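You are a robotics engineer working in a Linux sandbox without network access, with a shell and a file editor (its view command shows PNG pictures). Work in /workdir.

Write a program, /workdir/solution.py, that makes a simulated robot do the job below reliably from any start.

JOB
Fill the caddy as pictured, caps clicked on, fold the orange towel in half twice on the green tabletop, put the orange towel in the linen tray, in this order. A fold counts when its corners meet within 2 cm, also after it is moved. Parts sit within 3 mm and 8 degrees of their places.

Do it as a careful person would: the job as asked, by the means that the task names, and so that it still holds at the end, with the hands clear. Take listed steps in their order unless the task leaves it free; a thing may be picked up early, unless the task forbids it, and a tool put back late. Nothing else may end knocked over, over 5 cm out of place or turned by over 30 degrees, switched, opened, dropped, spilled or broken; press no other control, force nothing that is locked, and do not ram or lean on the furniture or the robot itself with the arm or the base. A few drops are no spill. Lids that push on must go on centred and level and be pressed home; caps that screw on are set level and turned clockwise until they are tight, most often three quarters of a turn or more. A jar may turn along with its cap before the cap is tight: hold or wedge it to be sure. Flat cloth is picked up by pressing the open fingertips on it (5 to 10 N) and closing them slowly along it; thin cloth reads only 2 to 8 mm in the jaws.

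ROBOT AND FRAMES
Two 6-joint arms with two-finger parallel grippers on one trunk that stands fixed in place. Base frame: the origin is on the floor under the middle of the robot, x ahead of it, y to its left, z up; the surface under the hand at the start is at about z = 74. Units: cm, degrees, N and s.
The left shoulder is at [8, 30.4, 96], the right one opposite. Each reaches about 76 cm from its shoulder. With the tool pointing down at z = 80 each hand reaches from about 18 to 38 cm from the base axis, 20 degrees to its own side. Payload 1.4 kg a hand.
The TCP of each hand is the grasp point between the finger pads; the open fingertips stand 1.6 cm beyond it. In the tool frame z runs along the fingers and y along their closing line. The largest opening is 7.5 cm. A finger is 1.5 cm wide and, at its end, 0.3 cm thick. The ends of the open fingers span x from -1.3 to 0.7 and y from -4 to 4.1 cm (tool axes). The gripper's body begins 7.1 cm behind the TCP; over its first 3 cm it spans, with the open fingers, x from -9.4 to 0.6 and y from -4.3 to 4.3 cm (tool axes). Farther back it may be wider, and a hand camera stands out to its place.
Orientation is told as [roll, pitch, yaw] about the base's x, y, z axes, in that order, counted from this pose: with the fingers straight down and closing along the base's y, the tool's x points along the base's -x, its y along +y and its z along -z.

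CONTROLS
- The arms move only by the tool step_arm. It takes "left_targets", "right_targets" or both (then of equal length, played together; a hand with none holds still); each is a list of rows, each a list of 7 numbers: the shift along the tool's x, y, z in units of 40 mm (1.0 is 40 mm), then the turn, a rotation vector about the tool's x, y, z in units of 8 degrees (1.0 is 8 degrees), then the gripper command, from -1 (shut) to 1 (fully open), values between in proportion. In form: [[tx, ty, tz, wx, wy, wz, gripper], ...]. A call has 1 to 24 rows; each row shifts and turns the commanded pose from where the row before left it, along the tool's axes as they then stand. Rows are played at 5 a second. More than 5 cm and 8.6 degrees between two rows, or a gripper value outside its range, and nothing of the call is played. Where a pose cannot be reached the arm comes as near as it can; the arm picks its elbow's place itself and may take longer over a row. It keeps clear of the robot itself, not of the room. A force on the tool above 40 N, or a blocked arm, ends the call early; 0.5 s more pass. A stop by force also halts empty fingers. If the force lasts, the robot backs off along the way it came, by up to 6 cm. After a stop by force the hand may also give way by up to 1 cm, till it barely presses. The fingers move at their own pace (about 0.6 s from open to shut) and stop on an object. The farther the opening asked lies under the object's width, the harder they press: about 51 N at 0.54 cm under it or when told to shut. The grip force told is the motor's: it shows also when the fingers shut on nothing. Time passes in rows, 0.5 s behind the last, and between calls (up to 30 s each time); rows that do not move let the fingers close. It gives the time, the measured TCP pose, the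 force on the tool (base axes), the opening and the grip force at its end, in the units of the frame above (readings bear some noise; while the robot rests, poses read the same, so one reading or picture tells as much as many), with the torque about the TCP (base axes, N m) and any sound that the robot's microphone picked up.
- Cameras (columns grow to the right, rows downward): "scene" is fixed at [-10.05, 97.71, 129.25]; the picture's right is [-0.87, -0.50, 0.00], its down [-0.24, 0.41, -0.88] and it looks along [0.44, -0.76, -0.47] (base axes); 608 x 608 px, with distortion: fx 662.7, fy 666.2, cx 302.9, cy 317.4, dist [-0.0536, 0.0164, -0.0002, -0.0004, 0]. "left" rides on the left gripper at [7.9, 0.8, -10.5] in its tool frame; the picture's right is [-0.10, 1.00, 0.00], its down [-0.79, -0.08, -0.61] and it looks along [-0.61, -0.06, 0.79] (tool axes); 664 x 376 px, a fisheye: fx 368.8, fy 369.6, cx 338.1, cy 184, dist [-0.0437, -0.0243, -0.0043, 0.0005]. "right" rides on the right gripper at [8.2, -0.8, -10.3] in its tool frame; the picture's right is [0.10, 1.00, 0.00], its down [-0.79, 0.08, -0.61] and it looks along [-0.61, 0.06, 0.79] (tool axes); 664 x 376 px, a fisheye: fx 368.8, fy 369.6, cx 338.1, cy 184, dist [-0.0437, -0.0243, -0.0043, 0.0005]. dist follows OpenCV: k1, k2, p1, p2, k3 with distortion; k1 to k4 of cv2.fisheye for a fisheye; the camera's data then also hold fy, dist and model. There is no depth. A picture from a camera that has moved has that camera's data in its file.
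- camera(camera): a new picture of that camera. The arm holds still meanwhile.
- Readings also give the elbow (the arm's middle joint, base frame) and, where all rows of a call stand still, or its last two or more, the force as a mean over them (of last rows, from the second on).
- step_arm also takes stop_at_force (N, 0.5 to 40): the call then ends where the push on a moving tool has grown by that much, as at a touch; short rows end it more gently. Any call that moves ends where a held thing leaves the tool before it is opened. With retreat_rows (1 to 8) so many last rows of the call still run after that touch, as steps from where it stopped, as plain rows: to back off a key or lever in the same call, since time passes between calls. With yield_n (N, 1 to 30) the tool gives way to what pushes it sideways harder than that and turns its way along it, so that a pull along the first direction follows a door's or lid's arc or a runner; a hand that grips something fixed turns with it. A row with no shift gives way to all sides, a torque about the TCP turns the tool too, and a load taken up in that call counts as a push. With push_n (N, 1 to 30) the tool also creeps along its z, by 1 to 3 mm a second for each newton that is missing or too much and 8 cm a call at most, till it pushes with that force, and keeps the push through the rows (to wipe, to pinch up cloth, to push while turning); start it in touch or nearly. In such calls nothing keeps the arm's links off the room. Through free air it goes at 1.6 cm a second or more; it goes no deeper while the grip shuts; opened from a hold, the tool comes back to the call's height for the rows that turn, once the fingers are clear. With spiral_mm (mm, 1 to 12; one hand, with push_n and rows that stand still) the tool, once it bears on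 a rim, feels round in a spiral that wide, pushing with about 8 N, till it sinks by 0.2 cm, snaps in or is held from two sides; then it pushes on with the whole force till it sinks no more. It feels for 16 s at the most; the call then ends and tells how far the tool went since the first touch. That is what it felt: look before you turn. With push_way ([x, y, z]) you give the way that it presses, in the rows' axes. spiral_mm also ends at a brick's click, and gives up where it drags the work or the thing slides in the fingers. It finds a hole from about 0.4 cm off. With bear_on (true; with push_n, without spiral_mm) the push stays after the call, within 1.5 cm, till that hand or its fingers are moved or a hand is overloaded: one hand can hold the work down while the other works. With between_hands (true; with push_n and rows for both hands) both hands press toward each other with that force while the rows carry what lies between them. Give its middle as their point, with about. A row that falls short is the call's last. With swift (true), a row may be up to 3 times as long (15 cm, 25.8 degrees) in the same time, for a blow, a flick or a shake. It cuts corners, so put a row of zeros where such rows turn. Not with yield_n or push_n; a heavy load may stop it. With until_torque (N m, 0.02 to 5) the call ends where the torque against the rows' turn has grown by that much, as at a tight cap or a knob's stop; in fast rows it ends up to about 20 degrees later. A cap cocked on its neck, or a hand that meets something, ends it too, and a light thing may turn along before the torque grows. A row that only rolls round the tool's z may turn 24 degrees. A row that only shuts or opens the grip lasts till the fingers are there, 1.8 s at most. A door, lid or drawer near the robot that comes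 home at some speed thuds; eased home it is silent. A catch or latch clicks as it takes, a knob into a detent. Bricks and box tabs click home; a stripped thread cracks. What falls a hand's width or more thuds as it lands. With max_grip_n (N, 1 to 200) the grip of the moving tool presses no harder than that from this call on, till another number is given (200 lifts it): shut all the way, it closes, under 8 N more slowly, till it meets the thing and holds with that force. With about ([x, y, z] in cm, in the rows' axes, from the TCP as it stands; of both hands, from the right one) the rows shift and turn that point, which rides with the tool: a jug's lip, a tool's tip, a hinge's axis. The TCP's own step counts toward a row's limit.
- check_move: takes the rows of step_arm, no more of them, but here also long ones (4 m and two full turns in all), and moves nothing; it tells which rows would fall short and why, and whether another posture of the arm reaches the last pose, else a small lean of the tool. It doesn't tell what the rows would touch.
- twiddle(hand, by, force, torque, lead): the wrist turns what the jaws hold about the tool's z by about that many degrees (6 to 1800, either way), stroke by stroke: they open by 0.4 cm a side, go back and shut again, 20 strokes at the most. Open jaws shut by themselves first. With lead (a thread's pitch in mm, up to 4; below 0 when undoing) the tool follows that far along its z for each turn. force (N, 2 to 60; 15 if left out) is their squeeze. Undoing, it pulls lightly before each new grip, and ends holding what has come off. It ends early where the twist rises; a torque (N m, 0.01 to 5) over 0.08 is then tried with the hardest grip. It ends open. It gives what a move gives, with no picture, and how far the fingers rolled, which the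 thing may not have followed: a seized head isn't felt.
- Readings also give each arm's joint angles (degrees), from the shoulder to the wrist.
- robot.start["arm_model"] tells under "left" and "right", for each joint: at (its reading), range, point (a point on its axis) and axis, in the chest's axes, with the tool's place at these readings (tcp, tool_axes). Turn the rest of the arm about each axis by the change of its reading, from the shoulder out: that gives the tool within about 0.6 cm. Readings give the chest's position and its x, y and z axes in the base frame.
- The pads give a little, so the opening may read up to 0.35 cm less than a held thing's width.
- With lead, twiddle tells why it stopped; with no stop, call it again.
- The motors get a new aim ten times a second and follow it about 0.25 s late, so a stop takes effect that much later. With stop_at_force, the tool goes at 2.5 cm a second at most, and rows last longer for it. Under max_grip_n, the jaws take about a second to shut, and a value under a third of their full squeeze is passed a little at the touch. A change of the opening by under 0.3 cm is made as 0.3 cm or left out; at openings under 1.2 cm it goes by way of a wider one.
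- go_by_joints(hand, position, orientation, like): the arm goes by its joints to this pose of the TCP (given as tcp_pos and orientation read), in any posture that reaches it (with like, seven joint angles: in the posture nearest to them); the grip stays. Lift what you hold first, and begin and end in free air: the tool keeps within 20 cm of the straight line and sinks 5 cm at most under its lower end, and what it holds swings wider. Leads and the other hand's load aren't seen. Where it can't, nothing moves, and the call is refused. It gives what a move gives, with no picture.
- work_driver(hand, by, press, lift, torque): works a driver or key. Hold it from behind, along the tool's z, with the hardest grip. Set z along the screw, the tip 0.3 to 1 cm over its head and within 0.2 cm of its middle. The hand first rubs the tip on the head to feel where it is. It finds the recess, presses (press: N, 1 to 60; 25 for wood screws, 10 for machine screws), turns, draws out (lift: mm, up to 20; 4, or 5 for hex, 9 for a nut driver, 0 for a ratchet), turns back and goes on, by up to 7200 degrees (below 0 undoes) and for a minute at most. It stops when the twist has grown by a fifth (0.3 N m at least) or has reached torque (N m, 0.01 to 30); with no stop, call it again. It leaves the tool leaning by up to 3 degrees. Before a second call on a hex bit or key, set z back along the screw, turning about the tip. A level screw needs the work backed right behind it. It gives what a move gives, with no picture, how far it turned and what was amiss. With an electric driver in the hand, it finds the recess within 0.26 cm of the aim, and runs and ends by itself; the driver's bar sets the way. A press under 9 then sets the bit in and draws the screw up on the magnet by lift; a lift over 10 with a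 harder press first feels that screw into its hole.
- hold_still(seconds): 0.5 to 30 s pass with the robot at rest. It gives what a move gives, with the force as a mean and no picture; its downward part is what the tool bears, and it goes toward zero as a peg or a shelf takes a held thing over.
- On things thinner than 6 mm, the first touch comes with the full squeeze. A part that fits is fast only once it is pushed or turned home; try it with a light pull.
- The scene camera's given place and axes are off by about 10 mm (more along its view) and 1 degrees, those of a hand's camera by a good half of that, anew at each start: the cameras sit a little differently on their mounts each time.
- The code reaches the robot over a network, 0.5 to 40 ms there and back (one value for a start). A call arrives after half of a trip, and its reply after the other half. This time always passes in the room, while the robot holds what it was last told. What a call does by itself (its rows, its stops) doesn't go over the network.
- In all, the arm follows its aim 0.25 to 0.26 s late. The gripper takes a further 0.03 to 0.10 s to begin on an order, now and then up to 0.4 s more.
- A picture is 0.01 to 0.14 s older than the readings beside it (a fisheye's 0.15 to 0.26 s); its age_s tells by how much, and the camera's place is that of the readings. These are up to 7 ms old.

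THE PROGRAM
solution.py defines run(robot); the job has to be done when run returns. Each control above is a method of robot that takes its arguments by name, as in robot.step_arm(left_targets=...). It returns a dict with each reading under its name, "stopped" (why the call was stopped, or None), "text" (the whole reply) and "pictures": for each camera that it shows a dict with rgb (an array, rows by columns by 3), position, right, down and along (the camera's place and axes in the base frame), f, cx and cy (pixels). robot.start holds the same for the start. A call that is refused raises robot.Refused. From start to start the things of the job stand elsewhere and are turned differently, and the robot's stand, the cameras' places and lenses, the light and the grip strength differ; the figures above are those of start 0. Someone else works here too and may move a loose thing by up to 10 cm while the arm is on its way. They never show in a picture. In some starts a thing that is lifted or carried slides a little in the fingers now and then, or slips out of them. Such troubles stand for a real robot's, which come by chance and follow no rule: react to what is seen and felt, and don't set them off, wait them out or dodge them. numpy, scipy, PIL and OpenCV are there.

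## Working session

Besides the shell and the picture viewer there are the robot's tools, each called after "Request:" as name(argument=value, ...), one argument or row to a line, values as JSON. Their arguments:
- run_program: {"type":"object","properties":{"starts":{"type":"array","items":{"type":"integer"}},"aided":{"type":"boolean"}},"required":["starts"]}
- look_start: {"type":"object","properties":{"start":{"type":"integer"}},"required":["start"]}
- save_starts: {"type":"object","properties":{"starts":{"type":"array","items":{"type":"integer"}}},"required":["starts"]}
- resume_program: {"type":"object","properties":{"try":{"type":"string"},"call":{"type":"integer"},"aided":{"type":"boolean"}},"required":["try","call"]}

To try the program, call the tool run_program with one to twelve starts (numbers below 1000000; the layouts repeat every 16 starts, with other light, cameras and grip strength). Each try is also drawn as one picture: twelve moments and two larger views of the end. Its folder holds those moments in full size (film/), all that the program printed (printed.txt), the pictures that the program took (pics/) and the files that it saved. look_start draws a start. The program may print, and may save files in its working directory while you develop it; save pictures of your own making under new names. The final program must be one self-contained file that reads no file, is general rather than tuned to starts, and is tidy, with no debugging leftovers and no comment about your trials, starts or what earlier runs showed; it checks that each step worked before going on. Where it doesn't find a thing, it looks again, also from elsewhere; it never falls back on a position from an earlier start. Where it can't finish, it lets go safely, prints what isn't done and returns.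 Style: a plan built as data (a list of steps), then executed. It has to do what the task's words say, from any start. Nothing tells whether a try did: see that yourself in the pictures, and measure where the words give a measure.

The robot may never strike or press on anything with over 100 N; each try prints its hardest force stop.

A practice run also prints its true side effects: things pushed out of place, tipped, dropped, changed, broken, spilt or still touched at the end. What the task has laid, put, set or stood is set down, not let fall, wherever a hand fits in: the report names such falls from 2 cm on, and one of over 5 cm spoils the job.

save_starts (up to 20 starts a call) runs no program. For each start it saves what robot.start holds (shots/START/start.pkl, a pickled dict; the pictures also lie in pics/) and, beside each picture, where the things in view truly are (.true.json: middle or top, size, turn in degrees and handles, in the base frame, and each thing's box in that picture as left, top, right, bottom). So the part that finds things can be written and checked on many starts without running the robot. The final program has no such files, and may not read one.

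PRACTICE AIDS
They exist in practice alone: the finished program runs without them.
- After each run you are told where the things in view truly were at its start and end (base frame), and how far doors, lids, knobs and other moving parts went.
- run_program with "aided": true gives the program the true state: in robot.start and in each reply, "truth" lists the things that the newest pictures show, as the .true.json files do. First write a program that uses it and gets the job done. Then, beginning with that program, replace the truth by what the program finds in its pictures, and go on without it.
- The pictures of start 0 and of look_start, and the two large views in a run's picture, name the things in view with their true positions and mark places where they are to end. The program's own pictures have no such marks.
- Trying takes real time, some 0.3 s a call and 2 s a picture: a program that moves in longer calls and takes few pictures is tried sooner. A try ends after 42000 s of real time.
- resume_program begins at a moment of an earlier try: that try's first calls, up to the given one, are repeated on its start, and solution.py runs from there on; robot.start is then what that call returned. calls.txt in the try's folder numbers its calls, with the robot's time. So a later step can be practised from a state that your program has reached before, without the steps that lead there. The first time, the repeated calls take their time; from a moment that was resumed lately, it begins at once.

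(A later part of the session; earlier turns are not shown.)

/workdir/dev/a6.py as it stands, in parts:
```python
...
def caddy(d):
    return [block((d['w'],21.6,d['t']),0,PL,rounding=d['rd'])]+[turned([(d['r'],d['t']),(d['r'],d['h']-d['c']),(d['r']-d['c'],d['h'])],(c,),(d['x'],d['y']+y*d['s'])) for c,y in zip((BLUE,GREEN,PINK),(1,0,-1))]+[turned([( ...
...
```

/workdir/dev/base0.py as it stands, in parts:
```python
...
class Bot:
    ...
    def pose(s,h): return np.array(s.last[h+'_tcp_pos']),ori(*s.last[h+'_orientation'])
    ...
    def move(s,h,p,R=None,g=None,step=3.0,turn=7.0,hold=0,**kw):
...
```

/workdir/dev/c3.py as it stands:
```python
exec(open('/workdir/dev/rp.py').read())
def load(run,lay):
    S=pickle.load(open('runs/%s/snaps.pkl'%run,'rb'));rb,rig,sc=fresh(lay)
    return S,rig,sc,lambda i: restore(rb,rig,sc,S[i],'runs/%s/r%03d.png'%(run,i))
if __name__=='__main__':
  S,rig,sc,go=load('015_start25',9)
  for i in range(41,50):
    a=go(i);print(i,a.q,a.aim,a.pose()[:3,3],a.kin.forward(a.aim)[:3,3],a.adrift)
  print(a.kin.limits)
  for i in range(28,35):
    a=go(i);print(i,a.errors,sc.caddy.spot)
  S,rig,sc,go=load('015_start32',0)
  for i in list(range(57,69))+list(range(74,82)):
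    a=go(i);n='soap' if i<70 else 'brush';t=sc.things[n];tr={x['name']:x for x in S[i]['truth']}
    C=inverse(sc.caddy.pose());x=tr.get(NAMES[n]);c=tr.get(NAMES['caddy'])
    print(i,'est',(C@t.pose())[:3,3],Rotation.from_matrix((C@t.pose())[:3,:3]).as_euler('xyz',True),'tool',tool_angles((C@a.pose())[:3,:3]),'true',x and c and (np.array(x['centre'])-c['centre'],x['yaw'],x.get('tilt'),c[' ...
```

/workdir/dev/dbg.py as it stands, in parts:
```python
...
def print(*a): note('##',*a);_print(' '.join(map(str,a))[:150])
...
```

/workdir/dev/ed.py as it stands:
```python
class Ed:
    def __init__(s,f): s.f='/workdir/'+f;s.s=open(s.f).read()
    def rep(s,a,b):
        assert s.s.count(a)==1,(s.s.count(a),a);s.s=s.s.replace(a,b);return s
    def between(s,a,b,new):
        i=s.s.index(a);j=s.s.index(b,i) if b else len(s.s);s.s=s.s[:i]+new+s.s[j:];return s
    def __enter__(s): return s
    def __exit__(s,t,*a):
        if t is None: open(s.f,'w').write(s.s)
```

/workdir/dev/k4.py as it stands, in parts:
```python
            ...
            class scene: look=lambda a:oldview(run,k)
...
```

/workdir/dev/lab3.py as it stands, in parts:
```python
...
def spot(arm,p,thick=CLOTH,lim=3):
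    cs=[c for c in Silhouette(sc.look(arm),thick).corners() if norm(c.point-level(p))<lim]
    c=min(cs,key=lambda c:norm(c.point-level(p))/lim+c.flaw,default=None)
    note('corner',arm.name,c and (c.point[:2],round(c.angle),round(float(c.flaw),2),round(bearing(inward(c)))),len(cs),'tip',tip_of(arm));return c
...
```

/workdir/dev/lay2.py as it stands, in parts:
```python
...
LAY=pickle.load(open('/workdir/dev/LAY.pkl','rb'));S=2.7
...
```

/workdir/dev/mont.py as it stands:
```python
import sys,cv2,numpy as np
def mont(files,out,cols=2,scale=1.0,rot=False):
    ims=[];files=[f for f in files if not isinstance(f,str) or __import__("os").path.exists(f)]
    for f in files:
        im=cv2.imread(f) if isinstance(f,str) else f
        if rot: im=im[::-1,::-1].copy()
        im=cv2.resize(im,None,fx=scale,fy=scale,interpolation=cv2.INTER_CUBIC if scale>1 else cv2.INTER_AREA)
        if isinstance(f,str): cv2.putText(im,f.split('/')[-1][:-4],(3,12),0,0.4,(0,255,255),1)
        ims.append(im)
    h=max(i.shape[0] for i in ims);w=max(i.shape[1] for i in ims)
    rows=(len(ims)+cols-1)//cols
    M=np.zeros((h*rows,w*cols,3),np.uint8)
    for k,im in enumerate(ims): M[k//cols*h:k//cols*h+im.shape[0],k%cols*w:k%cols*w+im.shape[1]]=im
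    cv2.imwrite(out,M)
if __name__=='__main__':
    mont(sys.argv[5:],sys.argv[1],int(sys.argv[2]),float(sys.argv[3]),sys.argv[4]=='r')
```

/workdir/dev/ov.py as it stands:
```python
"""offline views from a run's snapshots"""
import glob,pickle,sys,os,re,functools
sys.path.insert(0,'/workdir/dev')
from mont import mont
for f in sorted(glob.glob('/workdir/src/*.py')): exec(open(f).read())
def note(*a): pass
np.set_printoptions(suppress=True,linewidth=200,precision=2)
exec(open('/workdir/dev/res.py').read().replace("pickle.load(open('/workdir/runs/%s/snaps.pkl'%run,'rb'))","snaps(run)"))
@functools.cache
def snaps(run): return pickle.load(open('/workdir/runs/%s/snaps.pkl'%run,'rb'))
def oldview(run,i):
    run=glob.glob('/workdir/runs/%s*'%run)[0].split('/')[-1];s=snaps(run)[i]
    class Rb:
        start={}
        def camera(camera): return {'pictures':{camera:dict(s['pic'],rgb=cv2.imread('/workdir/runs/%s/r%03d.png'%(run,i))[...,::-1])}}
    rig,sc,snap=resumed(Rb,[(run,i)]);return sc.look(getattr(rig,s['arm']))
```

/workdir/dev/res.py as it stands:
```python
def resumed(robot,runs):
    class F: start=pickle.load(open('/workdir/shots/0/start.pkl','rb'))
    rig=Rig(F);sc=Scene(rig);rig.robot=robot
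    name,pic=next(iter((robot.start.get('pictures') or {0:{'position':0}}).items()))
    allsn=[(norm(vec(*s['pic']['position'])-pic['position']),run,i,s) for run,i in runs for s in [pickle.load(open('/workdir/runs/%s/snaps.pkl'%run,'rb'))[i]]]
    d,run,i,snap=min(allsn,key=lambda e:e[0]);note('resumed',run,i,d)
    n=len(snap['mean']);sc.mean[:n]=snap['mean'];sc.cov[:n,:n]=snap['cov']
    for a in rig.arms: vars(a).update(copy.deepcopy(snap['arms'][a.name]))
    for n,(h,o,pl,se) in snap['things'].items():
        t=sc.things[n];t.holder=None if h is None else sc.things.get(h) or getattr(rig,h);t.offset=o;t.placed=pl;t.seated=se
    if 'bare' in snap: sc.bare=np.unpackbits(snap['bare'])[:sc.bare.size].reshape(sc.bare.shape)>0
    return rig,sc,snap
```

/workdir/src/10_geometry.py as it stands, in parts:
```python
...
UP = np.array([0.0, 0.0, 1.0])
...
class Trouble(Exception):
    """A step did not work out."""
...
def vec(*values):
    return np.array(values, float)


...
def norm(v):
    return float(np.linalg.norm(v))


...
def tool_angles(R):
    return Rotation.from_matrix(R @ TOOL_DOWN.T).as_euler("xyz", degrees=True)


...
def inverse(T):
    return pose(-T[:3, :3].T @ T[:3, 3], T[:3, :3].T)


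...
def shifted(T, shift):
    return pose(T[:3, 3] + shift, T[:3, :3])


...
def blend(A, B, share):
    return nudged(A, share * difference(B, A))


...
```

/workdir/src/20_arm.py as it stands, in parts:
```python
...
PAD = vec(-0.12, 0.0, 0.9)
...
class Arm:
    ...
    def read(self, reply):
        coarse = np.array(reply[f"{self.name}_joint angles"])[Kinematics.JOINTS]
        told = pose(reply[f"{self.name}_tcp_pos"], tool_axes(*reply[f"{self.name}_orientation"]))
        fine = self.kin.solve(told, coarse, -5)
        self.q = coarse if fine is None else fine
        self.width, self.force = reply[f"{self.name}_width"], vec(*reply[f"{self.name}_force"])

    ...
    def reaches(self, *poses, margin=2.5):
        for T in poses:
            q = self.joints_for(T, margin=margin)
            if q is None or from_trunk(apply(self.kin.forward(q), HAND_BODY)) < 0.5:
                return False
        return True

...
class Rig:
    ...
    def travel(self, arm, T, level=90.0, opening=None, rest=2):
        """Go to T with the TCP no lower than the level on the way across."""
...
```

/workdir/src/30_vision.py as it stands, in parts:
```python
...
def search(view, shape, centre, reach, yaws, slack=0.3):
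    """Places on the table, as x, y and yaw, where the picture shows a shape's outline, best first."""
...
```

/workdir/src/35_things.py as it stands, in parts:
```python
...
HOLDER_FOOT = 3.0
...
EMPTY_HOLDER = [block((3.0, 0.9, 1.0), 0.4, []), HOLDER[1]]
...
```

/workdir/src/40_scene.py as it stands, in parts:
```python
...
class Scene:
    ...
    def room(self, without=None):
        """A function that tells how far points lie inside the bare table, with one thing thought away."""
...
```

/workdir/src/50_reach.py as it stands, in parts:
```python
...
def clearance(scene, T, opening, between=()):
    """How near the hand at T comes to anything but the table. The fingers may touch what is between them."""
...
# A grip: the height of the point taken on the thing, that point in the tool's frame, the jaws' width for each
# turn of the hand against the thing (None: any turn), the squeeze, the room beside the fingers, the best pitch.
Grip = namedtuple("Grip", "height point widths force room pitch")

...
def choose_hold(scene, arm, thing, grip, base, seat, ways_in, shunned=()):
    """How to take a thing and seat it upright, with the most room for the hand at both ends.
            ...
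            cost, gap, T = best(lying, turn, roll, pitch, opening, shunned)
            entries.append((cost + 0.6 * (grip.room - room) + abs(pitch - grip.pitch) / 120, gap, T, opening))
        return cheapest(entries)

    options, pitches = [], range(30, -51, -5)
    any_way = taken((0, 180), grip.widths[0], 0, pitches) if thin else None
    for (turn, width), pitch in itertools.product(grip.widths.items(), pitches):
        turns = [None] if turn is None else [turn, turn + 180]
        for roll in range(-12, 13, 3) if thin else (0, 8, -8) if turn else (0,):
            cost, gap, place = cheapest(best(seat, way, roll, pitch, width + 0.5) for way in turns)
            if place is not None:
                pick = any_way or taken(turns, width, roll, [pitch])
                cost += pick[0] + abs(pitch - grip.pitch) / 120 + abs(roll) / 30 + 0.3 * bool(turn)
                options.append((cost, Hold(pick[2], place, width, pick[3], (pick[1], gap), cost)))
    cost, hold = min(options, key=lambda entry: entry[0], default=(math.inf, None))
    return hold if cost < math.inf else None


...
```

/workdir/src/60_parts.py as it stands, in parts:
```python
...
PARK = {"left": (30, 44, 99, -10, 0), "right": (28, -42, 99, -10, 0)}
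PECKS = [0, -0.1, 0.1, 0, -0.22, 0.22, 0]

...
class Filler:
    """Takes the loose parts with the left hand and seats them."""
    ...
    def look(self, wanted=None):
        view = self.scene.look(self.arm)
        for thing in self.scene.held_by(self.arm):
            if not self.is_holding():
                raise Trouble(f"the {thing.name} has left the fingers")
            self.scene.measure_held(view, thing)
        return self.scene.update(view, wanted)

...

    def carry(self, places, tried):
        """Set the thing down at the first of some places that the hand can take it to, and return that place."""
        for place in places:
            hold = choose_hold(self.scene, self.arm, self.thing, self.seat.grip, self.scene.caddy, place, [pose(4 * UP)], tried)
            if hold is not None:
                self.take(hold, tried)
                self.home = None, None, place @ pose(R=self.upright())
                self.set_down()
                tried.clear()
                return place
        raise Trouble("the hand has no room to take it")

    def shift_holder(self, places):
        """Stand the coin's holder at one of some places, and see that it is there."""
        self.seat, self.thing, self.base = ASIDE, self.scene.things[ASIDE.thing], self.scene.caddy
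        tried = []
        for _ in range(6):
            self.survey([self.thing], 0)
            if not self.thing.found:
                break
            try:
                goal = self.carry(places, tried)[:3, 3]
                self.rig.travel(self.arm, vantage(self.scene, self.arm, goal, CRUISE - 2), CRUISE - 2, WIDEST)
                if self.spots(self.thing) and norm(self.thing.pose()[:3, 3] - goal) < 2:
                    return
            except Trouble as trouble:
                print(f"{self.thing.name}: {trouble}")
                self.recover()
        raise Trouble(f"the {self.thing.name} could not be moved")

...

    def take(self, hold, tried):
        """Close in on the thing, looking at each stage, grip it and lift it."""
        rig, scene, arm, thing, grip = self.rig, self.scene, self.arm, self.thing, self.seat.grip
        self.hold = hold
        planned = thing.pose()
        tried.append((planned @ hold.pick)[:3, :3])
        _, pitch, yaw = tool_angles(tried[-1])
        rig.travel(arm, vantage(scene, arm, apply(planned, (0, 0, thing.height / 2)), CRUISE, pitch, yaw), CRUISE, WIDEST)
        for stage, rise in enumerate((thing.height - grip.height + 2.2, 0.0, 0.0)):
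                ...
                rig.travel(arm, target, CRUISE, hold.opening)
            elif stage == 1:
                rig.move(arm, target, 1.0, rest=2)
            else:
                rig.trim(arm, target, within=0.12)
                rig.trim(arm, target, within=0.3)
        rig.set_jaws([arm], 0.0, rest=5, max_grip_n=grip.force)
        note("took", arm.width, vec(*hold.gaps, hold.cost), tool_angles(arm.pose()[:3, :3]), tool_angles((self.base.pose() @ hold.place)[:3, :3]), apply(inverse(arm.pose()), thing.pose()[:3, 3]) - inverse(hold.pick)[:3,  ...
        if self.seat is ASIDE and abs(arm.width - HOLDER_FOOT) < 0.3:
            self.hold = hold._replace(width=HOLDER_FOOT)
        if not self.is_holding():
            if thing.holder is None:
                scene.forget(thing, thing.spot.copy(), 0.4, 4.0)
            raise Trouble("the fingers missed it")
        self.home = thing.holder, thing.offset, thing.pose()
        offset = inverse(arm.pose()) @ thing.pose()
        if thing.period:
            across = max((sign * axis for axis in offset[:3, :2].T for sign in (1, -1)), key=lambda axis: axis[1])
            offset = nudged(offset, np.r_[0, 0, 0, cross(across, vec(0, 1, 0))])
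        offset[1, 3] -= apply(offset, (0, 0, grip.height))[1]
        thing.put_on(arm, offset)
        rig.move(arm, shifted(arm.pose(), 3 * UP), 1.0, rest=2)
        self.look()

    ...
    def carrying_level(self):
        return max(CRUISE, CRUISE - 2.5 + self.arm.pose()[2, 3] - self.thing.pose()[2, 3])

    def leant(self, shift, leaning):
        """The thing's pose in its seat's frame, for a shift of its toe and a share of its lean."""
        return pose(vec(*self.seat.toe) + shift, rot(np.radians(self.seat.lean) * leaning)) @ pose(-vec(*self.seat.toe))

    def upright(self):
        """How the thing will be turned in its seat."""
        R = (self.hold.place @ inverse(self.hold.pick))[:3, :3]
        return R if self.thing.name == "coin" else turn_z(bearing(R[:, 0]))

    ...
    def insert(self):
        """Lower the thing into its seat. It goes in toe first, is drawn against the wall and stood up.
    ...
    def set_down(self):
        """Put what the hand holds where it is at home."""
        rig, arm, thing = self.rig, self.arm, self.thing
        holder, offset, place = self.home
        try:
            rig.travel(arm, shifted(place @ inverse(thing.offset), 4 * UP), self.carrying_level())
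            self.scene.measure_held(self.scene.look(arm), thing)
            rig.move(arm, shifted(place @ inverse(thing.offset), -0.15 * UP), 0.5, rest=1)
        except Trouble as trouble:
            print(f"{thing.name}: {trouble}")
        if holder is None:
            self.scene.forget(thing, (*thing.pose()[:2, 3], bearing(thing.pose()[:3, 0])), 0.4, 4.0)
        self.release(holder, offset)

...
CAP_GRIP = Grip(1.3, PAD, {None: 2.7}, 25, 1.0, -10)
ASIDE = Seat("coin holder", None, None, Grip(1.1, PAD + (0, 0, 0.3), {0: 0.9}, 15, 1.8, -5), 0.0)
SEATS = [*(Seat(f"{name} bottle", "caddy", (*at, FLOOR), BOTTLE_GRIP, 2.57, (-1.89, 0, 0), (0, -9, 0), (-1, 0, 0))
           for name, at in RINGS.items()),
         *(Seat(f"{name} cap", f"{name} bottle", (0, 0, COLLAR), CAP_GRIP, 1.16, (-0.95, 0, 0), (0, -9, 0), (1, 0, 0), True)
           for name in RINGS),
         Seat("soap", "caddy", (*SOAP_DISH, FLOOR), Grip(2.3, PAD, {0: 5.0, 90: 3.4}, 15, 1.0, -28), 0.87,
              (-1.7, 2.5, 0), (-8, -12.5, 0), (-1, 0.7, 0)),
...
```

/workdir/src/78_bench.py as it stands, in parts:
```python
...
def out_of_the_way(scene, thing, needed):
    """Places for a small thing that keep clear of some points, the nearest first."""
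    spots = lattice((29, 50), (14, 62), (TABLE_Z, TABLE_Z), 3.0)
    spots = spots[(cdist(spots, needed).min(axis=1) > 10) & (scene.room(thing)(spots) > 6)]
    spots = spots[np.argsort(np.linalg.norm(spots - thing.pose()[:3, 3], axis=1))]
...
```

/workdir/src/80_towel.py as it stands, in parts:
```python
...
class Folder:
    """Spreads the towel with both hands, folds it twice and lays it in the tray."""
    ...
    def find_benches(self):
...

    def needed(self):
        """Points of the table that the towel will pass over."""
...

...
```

```bash
cd /workdir && python3 - <<'E'
import glob,re
for f in sorted(glob.glob('runs/0[2-9]*/log.txt')):
    cur=None;out=[]
    for l in open(f):
        m=re.search(r'STEP seat the (.*)',l)
        if m: cur=m.group(1)
        elif 'STEP' in l: cur=None
        if cur in('soap','brush'):
            m=re.search(r'took ([\d.]+) \[(.*?)\] \[(.*?)\] \[(.*?)\]',l)
            if m: out.append(' %s %s %s'%(cur[0],m.group(1)[:3],[round(float(x)) for x in m.group(4).split()]))
            if 'peck' in l: out.append('.')
            if '## ' in l: out.append('X')
    if out: print(f[5:16],''.join(out))
E
cat truth_all.py | head -20; ls dev
```

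```text
070_start37  s 4.9 [0, -30, -1]X s 3.4 [-8, -30, 89]. b 2.3 [-8, -30, 89].
070_start47  s 3.4 [-8, -30, 90].. b 2.3 [0, -30, 90].
072_start45  s 4.9 [0, -30, 0]XX s 3.4 [-8, -30, 90]. b 6.3 [0, -25, 0].
072_start48  s 4.9 [0, -30, -1]. b 2.3 [0, 30, -91].
073_start50  s 4.9 [0, -30, 0]. b 6.3 [0, -25, 0]X b 2.3 [0, -30, 90].
073_start55  s 4.9 [0, -20, 0]....... b 2.3 [-8, -30, 90]X b 6.3 [0, -20, 0].......X b 2.1 [8, -25, -90].
081_start64  s 4.9 [0, -30, -1].X b 2.3 [-8, -30, 89].
081_start70  s 4.9 [0, -15, 0].......XX s 3.4 [-8, -30, 90]. b 2.1 [-8, -30, 90].
086_start65  s 3.4 [-8, 15, 90]. b 2.3 [-8, -30, 90].
086_start67  s 4.9 [0, -15, 0].......X s 4.9 [0, -15, 0].....X b 2.2 [0, 30, -90].
087_start68  s 4.9 [0, -25, 0]. b 6.3 [0, -25, 0]X b 2.3 [-8, -30, 90].
087_start74  s 4.9 [0, -30, 1]. b 2.3 [-8, -30, 91].
088_start72  s 4.9 [0, -30, 0]. b 6.3 [0, -25, 0].
088_start75  s 4.9 [0, -20, 1].......X s 4.9 [0, -20, 1].......X s 3.4 [-8, -30, 91]. b 6.3 [0, -25, 1].
089_start73  s 4.9 [0, -30, 0]. b 2.3 [-8, -30, 90]X b 2.1 [-8, -45, 90]X b 2.3 [8, -25, -90].......X b 2.3 [-8, -30, 90]X b 2.2 [-8, -45, 90]X b 2.3 [8, -25, -90]..
089_start76  s 4.9 [0, -25, 0]. b 2.3 [-8, -25, 90].
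089_start78  s 4.9 [0, -20, 0].......X s 4.9 [0, -20, 0]. b 2.3 [-8, -30, 90].
089_start79  s 3.4 [-8, -30, 90]. b 2.3 [0, -30, 90].
import json,pickle,glob
for i in range(16):
    th={}
    for f in glob.glob(f'shots/{i}/pics/*.true.json'):
        for t in json.load(open(f))['things']: th[t['name']]=t
    s=pickle.load(open(f'shots/{i}/start.pkl','rb'))
    print(i,'L',s['left_tcp_pos'],s['left_orientation'],'R',s['right_tcp_pos'],s['right_orientation'])
    o=[]
    for n,t in th.items():
        if n=='orange towel': print('   towel',t['centre'],t['own_corners'],t['top_z'],t['lies_open']); continue
        c=t.get('centre',t.get('top'))
        if n=='kit basket': continue
        o.append(f"{n.replace('bottle','b').replace('shower ','')}:{c[0]:.0f},{c[1]:.0f}"+(f"/{t['yaw']:.0f}" if any(k in n for k in('soap','brush','coin','holder','caddy','tray','tabletop')) else '')+(f" t{t['tilt']}" if t.get('tilt') else '')+(f" z{c[2]}" if 'top' in t else ''))
    print('   ',' | '.join(sorted(o)))
80_towel_v1.py
80_towel_v2.py
80_towel_v3.py
LAY.pkl
_run.py
a1.py
a10.py
a11.py
a12.py
a13.py
a14.py
a15.py
a16.py
a17.py
a18.py
a19.py
a2.py
a20.py
a21.py
a22.py
a23.py
a24.py
a3.py
a4.py
a5.py
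a6.py
a7.py
a8.py
a9.py
b.sh
b1.py
b2.py
b3.py
b4.py
base0.py
build.sh
c1.py
c2.py
c3.py
c4.py
c5.py
c6.py
c7.py
callno.py
clean.py
clean.sh
d1.py
d2.py
d3.py
dbg.py
e1.py
e10.py
e11.py
e12.py
e13.py
e14.py
e15.py
e16.py
e17.py
e18.py
e19.py
e2.py
e20.py
e21.py
e22.py
e23.py
e24.py
e25.py
e26.py
e27.py
e28.py
e29.py
e3.py
e30.py
e31.py
e32.py
e33.py
e34.py
e35.py
e36.py
e37.py
e38.py
e39.py
e4.py
e40.py
e41.py
e42.py
e43.py
e44.py
e45.py
e46.py
e47.py
e48.py
e49.py
e5.py
e6.py
e7.py
e8.py
e9.py
ed.py
f1.py
f2.py
f3.py
f4.py
f5.py
fb.sh
full.py
g1.py
g2.py
g3.py
h1.py
k1.py
k2.py
k3.py
k4.py
k5.py
lab2.py
lab3.py
lab4.py
lab5.py
lab6.py
lay.py
lay2.py
lay3.py
lay4.py
lay5.py
lay6.py
lay7.py
lay8.py
lay9.py
lg.sh
mc.py
mm.py
mont.py
ms.py
old_80_towel_twopass.txt
ov.py
reach.py
res.py
rig0.py
rp.py
sfm.py
side.py
sum.py
t1.py
tc.py
tdbg.py
tl.sh
tw.py
vt.py
```

```bash
cd /workdir && grep -l choose_hold dev/*.py; cat dev/lay4.py | head -30; python3 - <<'E'
import pickle
L=pickle.load(open('/workdir/dev/LAY.pkl','rb'))
print(type(L),len(L));print({k:(v if not hasattr(v,'shape') else v.shape) for k,v in list(L[0].items())[:3]})
for i in range(16): print(i,len(L[i]),[k for k in ('shampoo bottle','shower gel bottle','conditioner bottle','tooth mug','guest soap','small nail brush','shower caddy','token holder','blue bottle cap','green bottle cap','pink bottle cap') if k not in L[i]])
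E
```

```text
dev/b3.py
dev/c5.py
dev/clean.py
__name__='x'
import sys;sys.path.insert(0,'/workdir/dev')
import lay2
exec(open('/workdir/dev/c3.py').read())
def synth(k):
    l=lay2.LAY[k];rb,rig,sc=fresh(k);cx,cy=l['caddy'];M=sc.MAP
    sc.bare=(M[...,0]>max(l['front'],16))&(M[...,0]<cx+36)&~((M[...,0]>cx+8)&(M[...,1]>cy-32))
    for n,s in(('caddy',(cx,cy,0)),('tray',l['tray'])): sc.things[n].spot[:]=s;sc.things[n].put_on(None,None)
    for s in SEATS: sc.things[s.thing].put_on(sc.things[s.base],pose(s.at),True)
    return rig,sc
if len(sys.argv)>1:
  best={}
  for k in range(16):
    rig,sc=synth(k);room=sc.room();best[k]=[find_bench(rig,room,p) for p in(SPREADING,FOLDING)]
    print(k,*[(T[:2,3],round(bearing(T[:3,0])),round(float(room(apply(T,covered(p))).min()),1)) for T,p in zip(best[k],(SPREADING,FOLDING))])
  lay2.draw(lambda k,im:[cv2.polylines(im,[lay2.px(apply(T,np.pad(p.corners,((0,0),(0,1))))[:,:2])],True,c,2) for T,p,c in zip(best[k],(SPREADING,FOLDING),((200,0,200),(0,120,255)))])
<class 'list'> 16
{'tray': [37.0, -36.2, -8.0], 'holder': [28.5, 24.2], 'caddy': [45.0, 36.5]}
0 5 ['shampoo bottle', 'shower gel bottle', 'conditioner bottle', 'tooth mug', 'guest soap', 'small nail brush', 'shower caddy', 'token holder', 'blue bottle cap', 'green bottle cap', 'pink bottle cap']
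1 5 ['shampoo bottle', 'shower gel bottle', 'conditioner bottle', 'tooth mug', 'guest soap', 'small nail brush', 'shower caddy', 'token holder', 'blue bottle cap', 'green bottle cap', 'pink bottle cap']
2 5 ['shampoo bottle', 'shower gel bottle', 'conditioner bottle', 'tooth mug', 'guest soap', 'small nail brush', 'shower caddy', 'token holder', 'blue bottle cap', 'green bottle cap', 'pink bottle cap']
3 5 ['shampoo bottle', 'shower gel bottle', 'conditioner bottle', 'tooth mug', 'guest soap', 'small nail brush', 'shower caddy', 'token holder', 'blue bottle cap', 'green bottle cap', 'pink bottle cap']
4 5 ['shampoo bottle', 'shower gel bottle', 'conditioner bottle', 'tooth mug', 'guest soap', 'small nail brush', 'shower caddy', 'token holder', 'blue bottle cap', 'green bottle cap', 'pink bottle cap']
5 5 ['shampoo bottle', 'shower gel bottle', 'conditioner bottle', 'tooth mug', 'guest soap', 'small nail brush', 'shower caddy', 'token holder', 'blue bottle cap', 'green bottle cap', 'pink bottle cap']
6 5 ['shampoo bottle', 'shower gel bottle', 'conditioner bottle', 'tooth mug', 'guest soap', 'small nail brush', 'shower caddy', 'token holder', 'blue bottle cap', 'green bottle cap', 'pink bottle cap']
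7 5 ['shampoo bottle', 'shower gel bottle', 'conditioner bottle', 'tooth mug', 'guest soap', 'small nail brush', 'shower caddy', 'token holder', 'blue bottle cap', 'green bottle cap', 'pink bottle cap']
8 5 ['shampoo bottle', 'shower gel bottle', 'conditioner bottle', 'tooth mug', 'guest soap', 'small nail brush', 'shower caddy', 'token holder', 'blue bottle cap', 'green bottle cap', 'pink bottle cap']
9 5 ['shampoo bottle', 'shower gel bottle', 'conditioner bottle', 'tooth mug', 'guest soap', 'small nail brush', 'shower caddy', 'token holder', 'blue bottle cap', 'green bottle cap', 'pink bottle cap']
10 5 ['shampoo bottle', 'shower gel bottle', 'conditioner bottle', 'tooth mug', 'guest soap', 'small nail brush', 'shower caddy', 'token holder', 'blue bottle cap', 'green bottle cap', 'pink bottle cap']
11 5 ['shampoo bottle', 'shower gel bottle', 'conditioner bottle', 'tooth mug', 'guest soap', 'small nail brush', 'shower caddy', 'token holder', 'blue bottle cap', 'green bottle cap', 'pink bottle cap']
12 5 ['shampoo bottle', 'shower gel bottle', 'conditioner bottle', 'tooth mug', 'guest soap', 'small nail brush', 'shower caddy', 'token holder', 'blue bottle cap', 'green bottle cap', 'pink bottle cap']
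13 5 ['shampoo bottle', 'shower gel bottle', 'conditioner bottle', 'tooth mug', 'guest soap', 'small nail brush', 'shower caddy', 'token holder', 'blue bottle cap', 'green bottle cap', 'pink bottle cap']
14 5 ['shampoo bottle', 'shower gel bottle', 'conditioner bottle', 'tooth mug', 'guest soap', 'small nail brush', 'shower caddy', 'token holder', 'blue bottle cap', 'green bottle cap', 'pink bottle cap']
15 5 ['shampoo bottle', 'shower gel bottle', 'conditioner bottle', 'tooth mug', 'guest soap', 'small nail brush', 'shower caddy', 'token holder', 'blue bottle cap', 'green bottle cap', 'pink bottle cap']
```

```bash
cd /workdir && cat >> dev/ov.py <<'E'
def world(run,i):
    s=snaps(run)[i]
    class Rb:
        start={}
        def camera(camera): return {'pictures':{camera:dict(s['pic'],rgb=cv2.imread('/workdir/runs/%s/r%03d.png'%(run,i))[...,::-1])}}
    return resumed(Rb,[(run,i)])
def stepsnap(run,name):
    return [int(re.search(r'\[(\d+)',l).group(1)) for l in open('/workdir/runs/%s/log.txt'%run) if 'STEP '+name in l]
FULL=['070_start37','070_start47','072_start45','073_start50','073_start55','081_start64','081_start70','086_start65','086_start67','087_start68','087_start74','088_start72','088_start75','089_start73','089_start76','089_start78','089_start79']
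E
cat > dev/k6.py <<'E'
exec(open('/workdir/dev/ov.py').read())
for run in FULL:
    o=''
    for name in ('soap','brush'):
        rig,sc,s=world(run,stepsnap(run,'seat the '+name)[0]+1);F=Filler(rig,sc);seat=F.seat=[x for x in SEATS if x.thing==name][0];th=sc.things[name]
        if not th.found: o+=' -';continue
        rim=seat.depth*UP;S=sc.caddy.pose()@pose(seat.at)
        h=choose_hold(sc,rig.left,th,seat.grip,sc.caddy,S,[pose(rim+3*UP),F.leant(rim+UP,1),F.leant(rim-.5*UP,1)],[])
        o+='   %s %s '%(name,th.spot.round())+('None' if h is None else '%.1f %s gaps %s c%.2f'%(h.width,tool_angles((S@h.place)[:3,:3]).round(),vec(*h.gaps).round(1),h.cost))
    print(run[-2:],sc.caddy.spot[:2].round(),o,flush=True)
E
python3 - <<'E'
import sys;sys.path.insert(0,'dev')
from ed import Ed
with Ed('src/50_reach.py') as e:
    e.rep("if thin else (0, 8, -8) if turn else (0,):","if thin else (0,):")
    e.rep(" + abs(roll) / 30 + 0.3 * bool(turn)"," + abs(roll) / 30 + 0.6 * (turn == 0 and pitch > grip.steepest)")
    e.rep('''the room beside the fingers, the best pitch.
Grip = namedtuple("Grip", "height point widths force room pitch")''','''the room beside the fingers, the best pitch,
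# and the steepest pitch at which a thing held by its ends goes in well.
Grip = namedtuple("Grip", "height point widths force room pitch steepest", defaults=(90,))''')
with Ed('src/60_parts.py') as e:
    e.s=e.s.replace("15, 1.0, -28), 0.87","15, 1.0, -28, -25), 0.87")
E
python3 dev/k6.py
```

```text
Traceback (most recent call last):
  File "/workdir/dev/k6.py", line 5, in <module>
    rig,sc,s=world(run,stepsnap(run,'seat the '+name)[0]+1);F=Filler(rig,sc);seat=F.seat=[x for x in SEATS if x.thing==name][0];th=sc.things[name]
             ~~~~~^^^^^^^^^^^^^^^^^^^^^^^^^^^^^^^^^^^^^^^^^
  File "<string>", line 18, in world
  File "<string>", line 10, in snaps
EOFError: Ran out of input
```

```bash
cd /workdir && ls -la runs/0[78]*/snaps.pkl | awk '{print $5,$9}' | tr '\n' ' '; sed -i "s/^FULL=\(.*\)$/FULL=[r for r in \1 if os.path.getsize('\/workdir\/runs\/%s\/snaps.pkl'%r)]/" dev/ov.py; python3 dev/k6.py
```

```text
6972972 runs/070_start37/snaps.pkl 7519679 runs/070_start47/snaps.pkl 8255430 runs/072_start45/snaps.pkl 8379284 runs/072_start48/snaps.pkl 9668152 runs/073_start50/snaps.pkl 11756484 runs/073_start55/snaps.pkl 1345688 runs/074_start50/snaps.pkl 612545 runs/075_start50/snaps.pkl 735431 runs/076_start50/snaps.pkl 857668 runs/077_start50/snaps.pkl 1040488 runs/078_start50/snaps.pkl 307444 runs/079_start50/snaps.pkl 185277 runs/080_start50/snaps.pkl 11192714 runs/081_start64/snaps.pkl 10143185 runs/081_start70/snaps.pkl 612437 runs/082_start50/snaps.pkl 613145 runs/083_start64/snaps.pkl 612860 runs/084_start64/snaps.pkl 918278 runs/085_start50/snaps.pkl 10706535 runs/086_start65/snaps.pkl 10799505 runs/086_start67/snaps.pkl 10274135 runs/087_start68/snaps.pkl 10449023 runs/087_start74/snaps.pkl 20995688 runs/088_start72/snaps.pkl 11457680 runs/088_start75/snaps.pkl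 11100219 runs/089_start73/snaps.pkl 9663190 runs/089_start76/snaps.pkl 13370065 runs/089_start78/snaps.pkl 13265900 runs/089_start79/snaps.pkl Traceback (most recent call last):
  File "/workdir/dev/k6.py", line 5, in <module>
    rig,sc,s=world(run,stepsnap(run,'seat the '+name)[0]+1);F=Filler(rig,sc);seat=F.seat=[x for x in SEATS if x.thing==name][0];th=sc.things[name]
             ~~~~~^^^^^^^^^^^^^^^^^^^^^^^^^^^^^^^^^^^^^^^^^
  File "<string>", line 18, in world
  File "<string>", line 10, in snaps
EOFError: Ran out of input
```

```bash
cd /workdir && python3 - <<'E'
import glob,pickle
for f in sorted(glob.glob('runs/0[78]*/snaps.pkl')):
    try: pickle.load(open(f,'rb'))
    except Exception as e: print(f,repr(e)[:50])
E
```

```text
runs/070_start37/snaps.pkl EOFError('Ran out of input')
runs/070_start47/snaps.pkl EOFError('Ran out of input')
```

```bash
cd /workdir && sed -i "s/'070_start37','070_start47',//" dev/ov.py; python3 dev/k6.py
```

```text
45 [55. 37.]    soap [ 38.  33. -16.] 5.0 [  0. -30.   0.] gaps [3.6 0.4] c0.88   brush [46. 52.  7.] 6.4 [  0. -25.   0.] gaps [3.7 0.2] c1.38
50 [49. 27.]    soap [34.  8. 67.] 5.0 [  0. -30.  -0.] gaps [5.8 0.4] c1.31   brush [37. 32. 34.] 2.4 [  0. -30.  90.] gaps [1.7 0.6] c1.42
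55 [60. 26.]    soap [44. 19. 16.] 5.0 [  0. -25.   0.] gaps [0.9 0.4] c1.17   brush [47. 43. 50.] 2.4 [  0. -25. -90.] gaps [6.4 0.3] c1.93
64 [44. 36.]    soap [33. 50.  1.] 5.0 [  0. -30.  -1.] gaps [2.2 0.4] c0.90   brush [ 26.  49. -59.] 2.4 [  0.  30. -91.] gaps [3.2 1.5] c1.61
70 [50. 22.]    soap [30. 38. 23.] 5.0 [  0. -15.  -0.] gaps [0.6 0.4] c2.00   brush [26. 16.  3.] 2.4 [  0. -25. -90.] gaps [3.4 0.3] c2.00
65 [50. 37.]    soap [ 22.  44. -84.] 5.0 [  0. -40.   0.] gaps [0.  0.4] c3.16   brush [ 29.  57. -59.] 2.4 [  0. -30.  90.] gaps [1.1 0.6] c1.14
67 [51. 26.]    soap [32. 37.  2.] 5.0 [  0. -15.   0.] gaps [1.9 0.4] c1.59   brush [22. 41. 36.] 2.4 [ -0. -35.  90.] gaps [1.6 0.6] c1.82
68 [55. 32.]    soap [ 32.   8. -27.] 5.0 [ -0. -25.   0.] gaps [1.4 0.4] c0.84   brush [46. 48. 28.] 6.4 [ -0. -25.   0.] gaps [2.1 0.2] c1.42
74 [59. 37.]    soap [ 45.  40. -53.] 5.0 [  0. -30.   1.] gaps [1.7 0.4] c1.15   brush [ 34.  50. -81.] 2.4 [  0. -30.  91.] gaps [2.7 0.6] c1.06
72 [55. 32.]    soap [ 30.  36. -48.] 5.0 [  0. -30.   0.] gaps [2.2 0.4] c1.11   brush [41. 34. 17.] 6.4 [ -0. -25.   0.] gaps [6.3 0.2] c1.41
75 [59. 32.]    soap [34. 43. 31.] 5.0 [  0. -20.   1.] gaps [3.8 0.4] c1.56   brush [43. 23.  2.] 2.4 [  0. -30.  91.] gaps [1.4 0.6] c1.59
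73 [62. 31.]    soap [35. 34. 48.] 5.0 [ -0. -30.  -0.] gaps [1.9 0.4] c1.01   brush [62. 13. 69.] None
76 [51. 22.]    soap [ 31.  36. -88.] 5.0 [  0. -25.   0.] gaps [1.7 0.4] c1.34   brush [39. -1. 84.] 2.4 [ -0. -25. -90.] gaps [6.3 0.3] c1.70
78 [46. 37.]    soap [27. 34. 58.] 5.0 [  0. -25.  -0.] gaps [1.1 0.4] c1.31   brush [ 28.  24. -15.] 2.4 [ -0. -30.  90.] gaps [4.6 0.6] c1.53
79 [50. 31.]    soap [26.  3. 31.] 3.4 [  0. -20. -90.] gaps [1.3 0.3] c2.08   brush [25. 24.  3.] 2.4 [ -0. -30.  90.] gaps [1.4 0.6] c1.55
```

```bash
cd /workdir && python3 - <<'E'
import sys;sys.path.insert(0,'dev')
from ed import Ed
with Ed('src/50_reach.py') as e:
    e.rep("if thin else (0,):","if thin else (0, 8, -8) if turn else (0,):")
    e.rep("""                cost += pick[0] + abs(pitch - grip.pitch) / 120 + abs(roll) / 30 + 0.6 * (turn == 0 and pitch > grip.steepest)""",
    """                cost += pick[0] + abs(pitch - grip.pitch) / 120 + abs(roll) / 30 + (0.3 if turn else 0.7 * (pitch > grip.steepest))""")
E
python3 dev/k6.py
```

```text
45 [55. 37.]    soap [ 38.  33. -16.] 5.0 [  0. -30.   0.] gaps [3.6 0.4] c0.88   brush [46. 52.  7.] 6.4 [  0. -25.   0.] gaps [3.7 0.2] c1.38
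50 [49. 27.]    soap [34.  8. 67.] 5.0 [  0. -30.  -0.] gaps [5.8 0.4] c1.31   brush [37. 32. 34.] 6.4 [  0. -25.  -0.] gaps [4.1 0.2] c1.56
55 [60. 26.]    soap [44. 19. 16.] 5.0 [  0. -25.   0.] gaps [0.9 0.4] c1.17   brush [47. 43. 50.] 2.4 [ -8. -30.  90.] gaps [5.4 1.3] c1.65
64 [44. 36.]    soap [33. 50.  1.] 5.0 [  0. -30.  -1.] gaps [2.2 0.4] c0.90   brush [ 26.  49. -59.] 6.4 [  0. -25.  -1.] gaps [4.4 0.2] c1.88
70 [50. 22.]    soap [30. 38. 23.] 3.4 [ -8. -30.  90.] gaps [5.4 0.7] c2.06   brush [26. 16.  3.] 2.4 [ -8. -30.  90.] gaps [4.5 1.3] c1.78
65 [50. 37.]    soap [ 22.  44. -84.] 3.4 [-8. 15. 90.] gaps [3.6 0.7] c2.29   brush [ 29.  57. -59.] 2.4 [ -8. -30.  90.] gaps [2.7 1.3] c1.28
67 [51. 26.]    soap [32. 37.  2.] 5.0 [  0. -15.   0.] gaps [1.9 0.4] c1.69   brush [22. 41. 36.] 2.4 [ -0. -35.  90.] gaps [1.6 0.6] c2.12
68 [55. 32.]    soap [ 32.   8. -27.] 5.0 [ -0. -25.   0.] gaps [1.4 0.4] c0.84   brush [46. 48. 28.] 6.4 [ -0. -25.   0.] gaps [2.1 0.2] c1.42
74 [59. 37.]    soap [ 45.  40. -53.] 5.0 [  0. -30.   1.] gaps [1.7 0.4] c1.15   brush [ 34.  50. -81.] 2.4 [ -8. -30.  91.] gaps [3.4 1.3] c1.36
72 [55. 32.]    soap [ 30.  36. -48.] 5.0 [  0. -30.   0.] gaps [2.2 0.4] c1.11   brush [41. 34. 17.] 6.4 [ -0. -25.   0.] gaps [6.3 0.2] c1.41
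75 [59. 32.]    soap [34. 43. 31.] 5.0 [  0. -20.   1.] gaps [3.8 0.4] c1.66   brush [43. 23.  2.] 6.4 [  0. -25.   1.] gaps [0.9 0.2] c1.63
73 [62. 31.]    soap [35. 34. 48.] 5.0 [ -0. -30.  -0.] gaps [1.9 0.4] c1.01   brush [62. 13. 69.] 2.4 [ -8. -30.  90.] gaps [3.6 1.3] c1.37
76 [51. 22.]    soap [ 31.  36. -88.] 5.0 [  0. -25.   0.] gaps [1.7 0.4] c1.34   brush [39. -1. 84.] 2.4 [ -8. -25.  90.] gaps [6. 1.] c1.63
78 [46. 37.]    soap [27. 34. 58.] 5.0 [  0. -25.  -0.] gaps [1.1 0.4] c1.31   brush [ 28.  24. -15.] 2.4 [ -8. -30.  90.] gaps [3.7 1.3] c1.83
79 [50. 31.]    soap [26.  3. 31.] 3.4 [ -8. -30.  90.] gaps [2.1 0.7] c1.68   brush [25. 24.  3.] 2.4 [ -0. -30.  90.] gaps [1.4 0.6] c1.85
```

```bash
cd /workdir && python3 - <<'E'
import sys;sys.path.insert(0,'dev')
from ed import Ed
with Ed('src/60_parts.py') as e:
    a=e.s.index('    def carry(self, places, tried):');b=e.s.index('    def shift_holder(')
    e.s=e.s[:a]+'''    def carry(self, places, tried, lift=LIFT):
        """Set the thing down at one of some places, if possible one with a clear way to it, and return that place."""
        holds = [choose_hold(self.scene, self.arm, self.thing, self.seat.grip, self.scene.caddy, place, [pose(4 * UP)], tried)
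                 for place in places]
        ways = [(hold, place) for hold, place in zip(holds, places) if hold]
        if not ways:
            raise Trouble("the hand has no room to take it")
        hold, place = max(ways, key=lambda way: self.is_clear(self.thing.pose() @ way[0].pick, way[1] @ way[0].place))
        self.take(hold, tried, lift)
        self.home = None, None, place @ pose(R=self.upright())
        self.set_down()
        tried.clear()
        return place

    def is_clear(self, start, end):
        """Whether the hand can take the thing straight from one pose to another, low over the table."""
        way = np.array([blend(start, end, share) for share in np.linspace(0, 1, 25)])
        return (self.scene.room(self.thing)(way[:, :3, 3]).min() > 3.5 and self.arm.reaches(*way, margin=1.0)
                and min(clearance(self.scene, T, 4.0, (self.thing,)) for T in way) > 0.8)

'''+e.s[b:]
    e.rep("goal = self.carry(places, tried)[:3, 3]","goal = self.carry(places, tried, LOW_LIFT)[:3, 3]")
    e.rep("def take(self, hold, tried):","def take(self, hold, tried, lift=LIFT):")
    e.rep('''        if self.seat is ASIDE and abs(arm.width - HOLDER_FOOT) < 0.3:
            self.hold = hold._replace(width=HOLDER_FOOT)
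''','')
    e.rep("rig.move(arm, shifted(arm.pose(), 3 * UP), 1.0, rest=2)","rig.move(arm, shifted(arm.pose(), lift * UP), 1.0, rest=2)")
    e.rep('''        holder, offset, place = self.home
        try:
            rig.travel(arm, shifted(place @ inverse(thing.offset), 4 * UP), self.carrying_level())
''','''        holder, offset, place = self.home
        try:
            goal = place @ inverse(thing.offset)
            if self.is_clear(arm.pose(), goal) and not arm.adrift:
                rig.move(arm, shifted(goal, LOW_LIFT * UP), 1.5, rest=2)
            else:
                rig.travel(arm, shifted(goal, 4 * UP), self.carrying_level())
''')
    e.rep("PECKS = [","LIFT, LOW_LIFT = 3.0, 1.2\nPECKS = [")
    e.rep("Grip(1.1, PAD + (0, 0, 0.3), {0: 0.9}, 15, 1.8, -5)","Grip(0.85, PAD, {0: HOLDER_FOOT}, 20, 2.0, -5)")
E
cat > dev/k7.py <<'E'
exec(open('/workdir/dev/ov.py').read())
for run in FULL:
    rig,sc,s=world(run,stepsnap(run,'stand the coin')[0]);sc.look(getattr(rig,s['arm']));F=Filler(rig,sc);W=Folder(rig,sc);h=sc.things['coin holder'];h.shape=h.rough=EMPTY_HOLDER
    l=[l for l in open('runs/%s/log.txt'%run) if 'benches' in l][0];W.middle=np.array(re.search(r'\)\] \[(.*?)\]',l).group(1).split(),float);W.find_benches()
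    places=out_of_the_way(sc,h,W.needed());F.seat,F.thing=ASIDE,h;o=[]
    for p in places:
        H=choose_hold(sc,rig.left,h,ASIDE.grip,sc.caddy,p,[pose(4*UP)],[])
        o.append('%s%s'%(p[:2,3].astype(int),'-' if H is None else 'Y' if F.is_clear(h.pose()@H.pick,p@H.place) else 'n'))
    print(run[-2:],sc.caddy.spot[:2].round(),h.spot.round(),round(np.linalg.norm(W.needed()-h.pose()[:3,3],axis=1).min(),1),*o,flush=True)
E
python3 dev/k7.py
```

```text
45 [55. 37.] [39. 25. 33.] 0.9 [44 53]n [47 53]n [41 56]Y [44 56]n [47 56]n [50 56]n [38 59]Y [41 59]Y
50 [49. 27.] [ 45.  12. -20.] 0.8 [41 44]n [44 47]n [47 47]n [41 47]n [50 47]n [44 50]n [47 50]n [41 50]n
55 [60. 26.] [50.  6. 25.] 1.0 [32 35]Y [32 38]Y [32 41]Y [32 44]Y [32 47]Y [35 50]Y [32 50]Y
64 [44. 36.] [ 27.  24. -11.] 1.1 [38 53]n [29 56]n [41 53]n [32 56]n [35 56]n [44 53]n [38 56]n [41 56]n
70 [50. 21.] [27.  6.  3.] 1.0 [44 41]n [47 41]n [44 44]n [50 41]n [47 44]n [50 44]n
65 [50. 37.] [ 33.  28. -25.] 2.8 [35 56]Y [38 56]n [41 56]n [44 56]n [32 59]Y [35 59]Y [29 59]Y [47 56]n
67 [51. 26.] [32. 18. -2.] 2.7 [41 44]n [44 44]n [47 44]n [41 47]n [44 47]n [50 44]n [47 47]n [41 50]n
68 [55. 31.] [51. 10. 11.] 1.7 [50 50]n [47 50]n [50 53]n [47 53]n
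74 [59. 37.] [34. 16. -1.] 1.9 [29 35]Y [29 38]Y [32 41]Y [29 41]Y [32 44]Y [29 44]Y [32 47]Y [32 50]Y
72 [55. 32.] [ 43.  14. -23.] 0.3 [44 50]n [47 50]n [50 50]n [44 53]n [47 53]n [50 53]n [50 56]n
75 [59. 32.] [52. 10. 18.] 1.0 [50 50]n [50 53]n
73 [62. 31.] [ 43.  10. -31.] 0.4 [32 29]Y [32 32]Y [32 35]Y [35 41]Y [35 44]Y [35 47]Y [35 50]Y [38 53]Y
76 [51. 21.] [ 48.   1. -20.] 1.0 [47 41]n [50 41]n [47 44]n [50 44]n
78 [46. 36.] [29. 15. 36.] 0.5 [29 56]Y [32 56]Y [35 56]n [38 56]n [41 56]n [44 56]n [29 59]Y [32 59]Y
79 [50. 31.] [37. 20.  0.] 6.3 [41 50]n [44 50]n [47 50]n [50 50]n [41 53]n [44 53]n [47 53]n [50 53]n
```

```bash
cd /workdir && wc -l src/*.py && cat dev/k7.py && cat dev/clean.sh && ls runs | tail -8
```

```text
   138 src/10_geometry.py
   350 src/20_arm.py
   310 src/30_vision.py
   104 src/35_things.py
   270 src/40_scene.py
   156 src/50_reach.py
   368 src/60_parts.py
   135 src/70_cloth.py
   137 src/75_hands.py
    50 src/78_bench.py
   489 src/80_towel.py
    62 src/90_plan.py
  2569 total
exec(open('/workdir/dev/ov.py').read())
for run in FULL:
    rig,sc,s=world(run,stepsnap(run,'stand the coin')[0]);sc.look(getattr(rig,s['arm']));F=Filler(rig,sc);W=Folder(rig,sc);h=sc.things['coin holder'];h.shape=h.rough=EMPTY_HOLDER
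    l=[l for l in open('runs/%s/log.txt'%run) if 'benches' in l][0];W.middle=np.array(re.search(r'\)\] \[(.*?)\]',l).group(1).split(),float);W.find_benches()
    places=out_of_the_way(sc,h,W.needed());F.seat,F.thing=ASIDE,h;o=[]
    for p in places:
        H=choose_hold(sc,rig.left,h,ASIDE.grip,sc.caddy,p,[pose(4*UP)],[])
        o.append('%s%s'%(p[:2,3].astype(int),'-' if H is None else 'Y' if F.is_clear(h.pose()@H.pick,p@H.place) else 'n'))
    print(run[-2:],sc.caddy.spot[:2].round(),h.spot.round(),round(np.linalg.norm(W.needed()-h.pose()[:3,3],axis=1).min(),1),*o,flush=True)
#!/bin/bash
# the final program: src without the logging
cd /workdir
python3 - <<'P'
import glob,re,ast
s='\n\n\n'.join(open(f).read().strip('\n') for f in sorted(glob.glob('src/*.py')))+'\n'
s=''.join(l for l in s.splitlines(True) if not re.match(r'\s*(note|shot|tell)\(',l) and not l.rstrip().endswith('#D'))
t=ast.parse(s);open('solution.py','w').write(s);open('dev/clean.py','w').write(s)
assert not re.search(r'\b(note|shot|tell)\(|TRUTH|__import__',s)
defs=[n.name for n in ast.walk(t) if isinstance(n,(ast.FunctionDef,ast.ClassDef))]+[x.id for n in t.body if isinstance(n,ast.Assign) for g in n.targets for x in ast.walk(g) if isinstance(x,ast.Name)]
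print(len(s.splitlines()),'lines; unused:',[d for d in defs if len(re.findall(r'\b'+d+r'\b',s))<2],'long:',[i+1 for i,l in enumerate(s.splitlines()) if len(l)>140])
P
087_start68
087_start74
088_start72
088_start75
089_start73
089_start76
089_start78
089_start79
```

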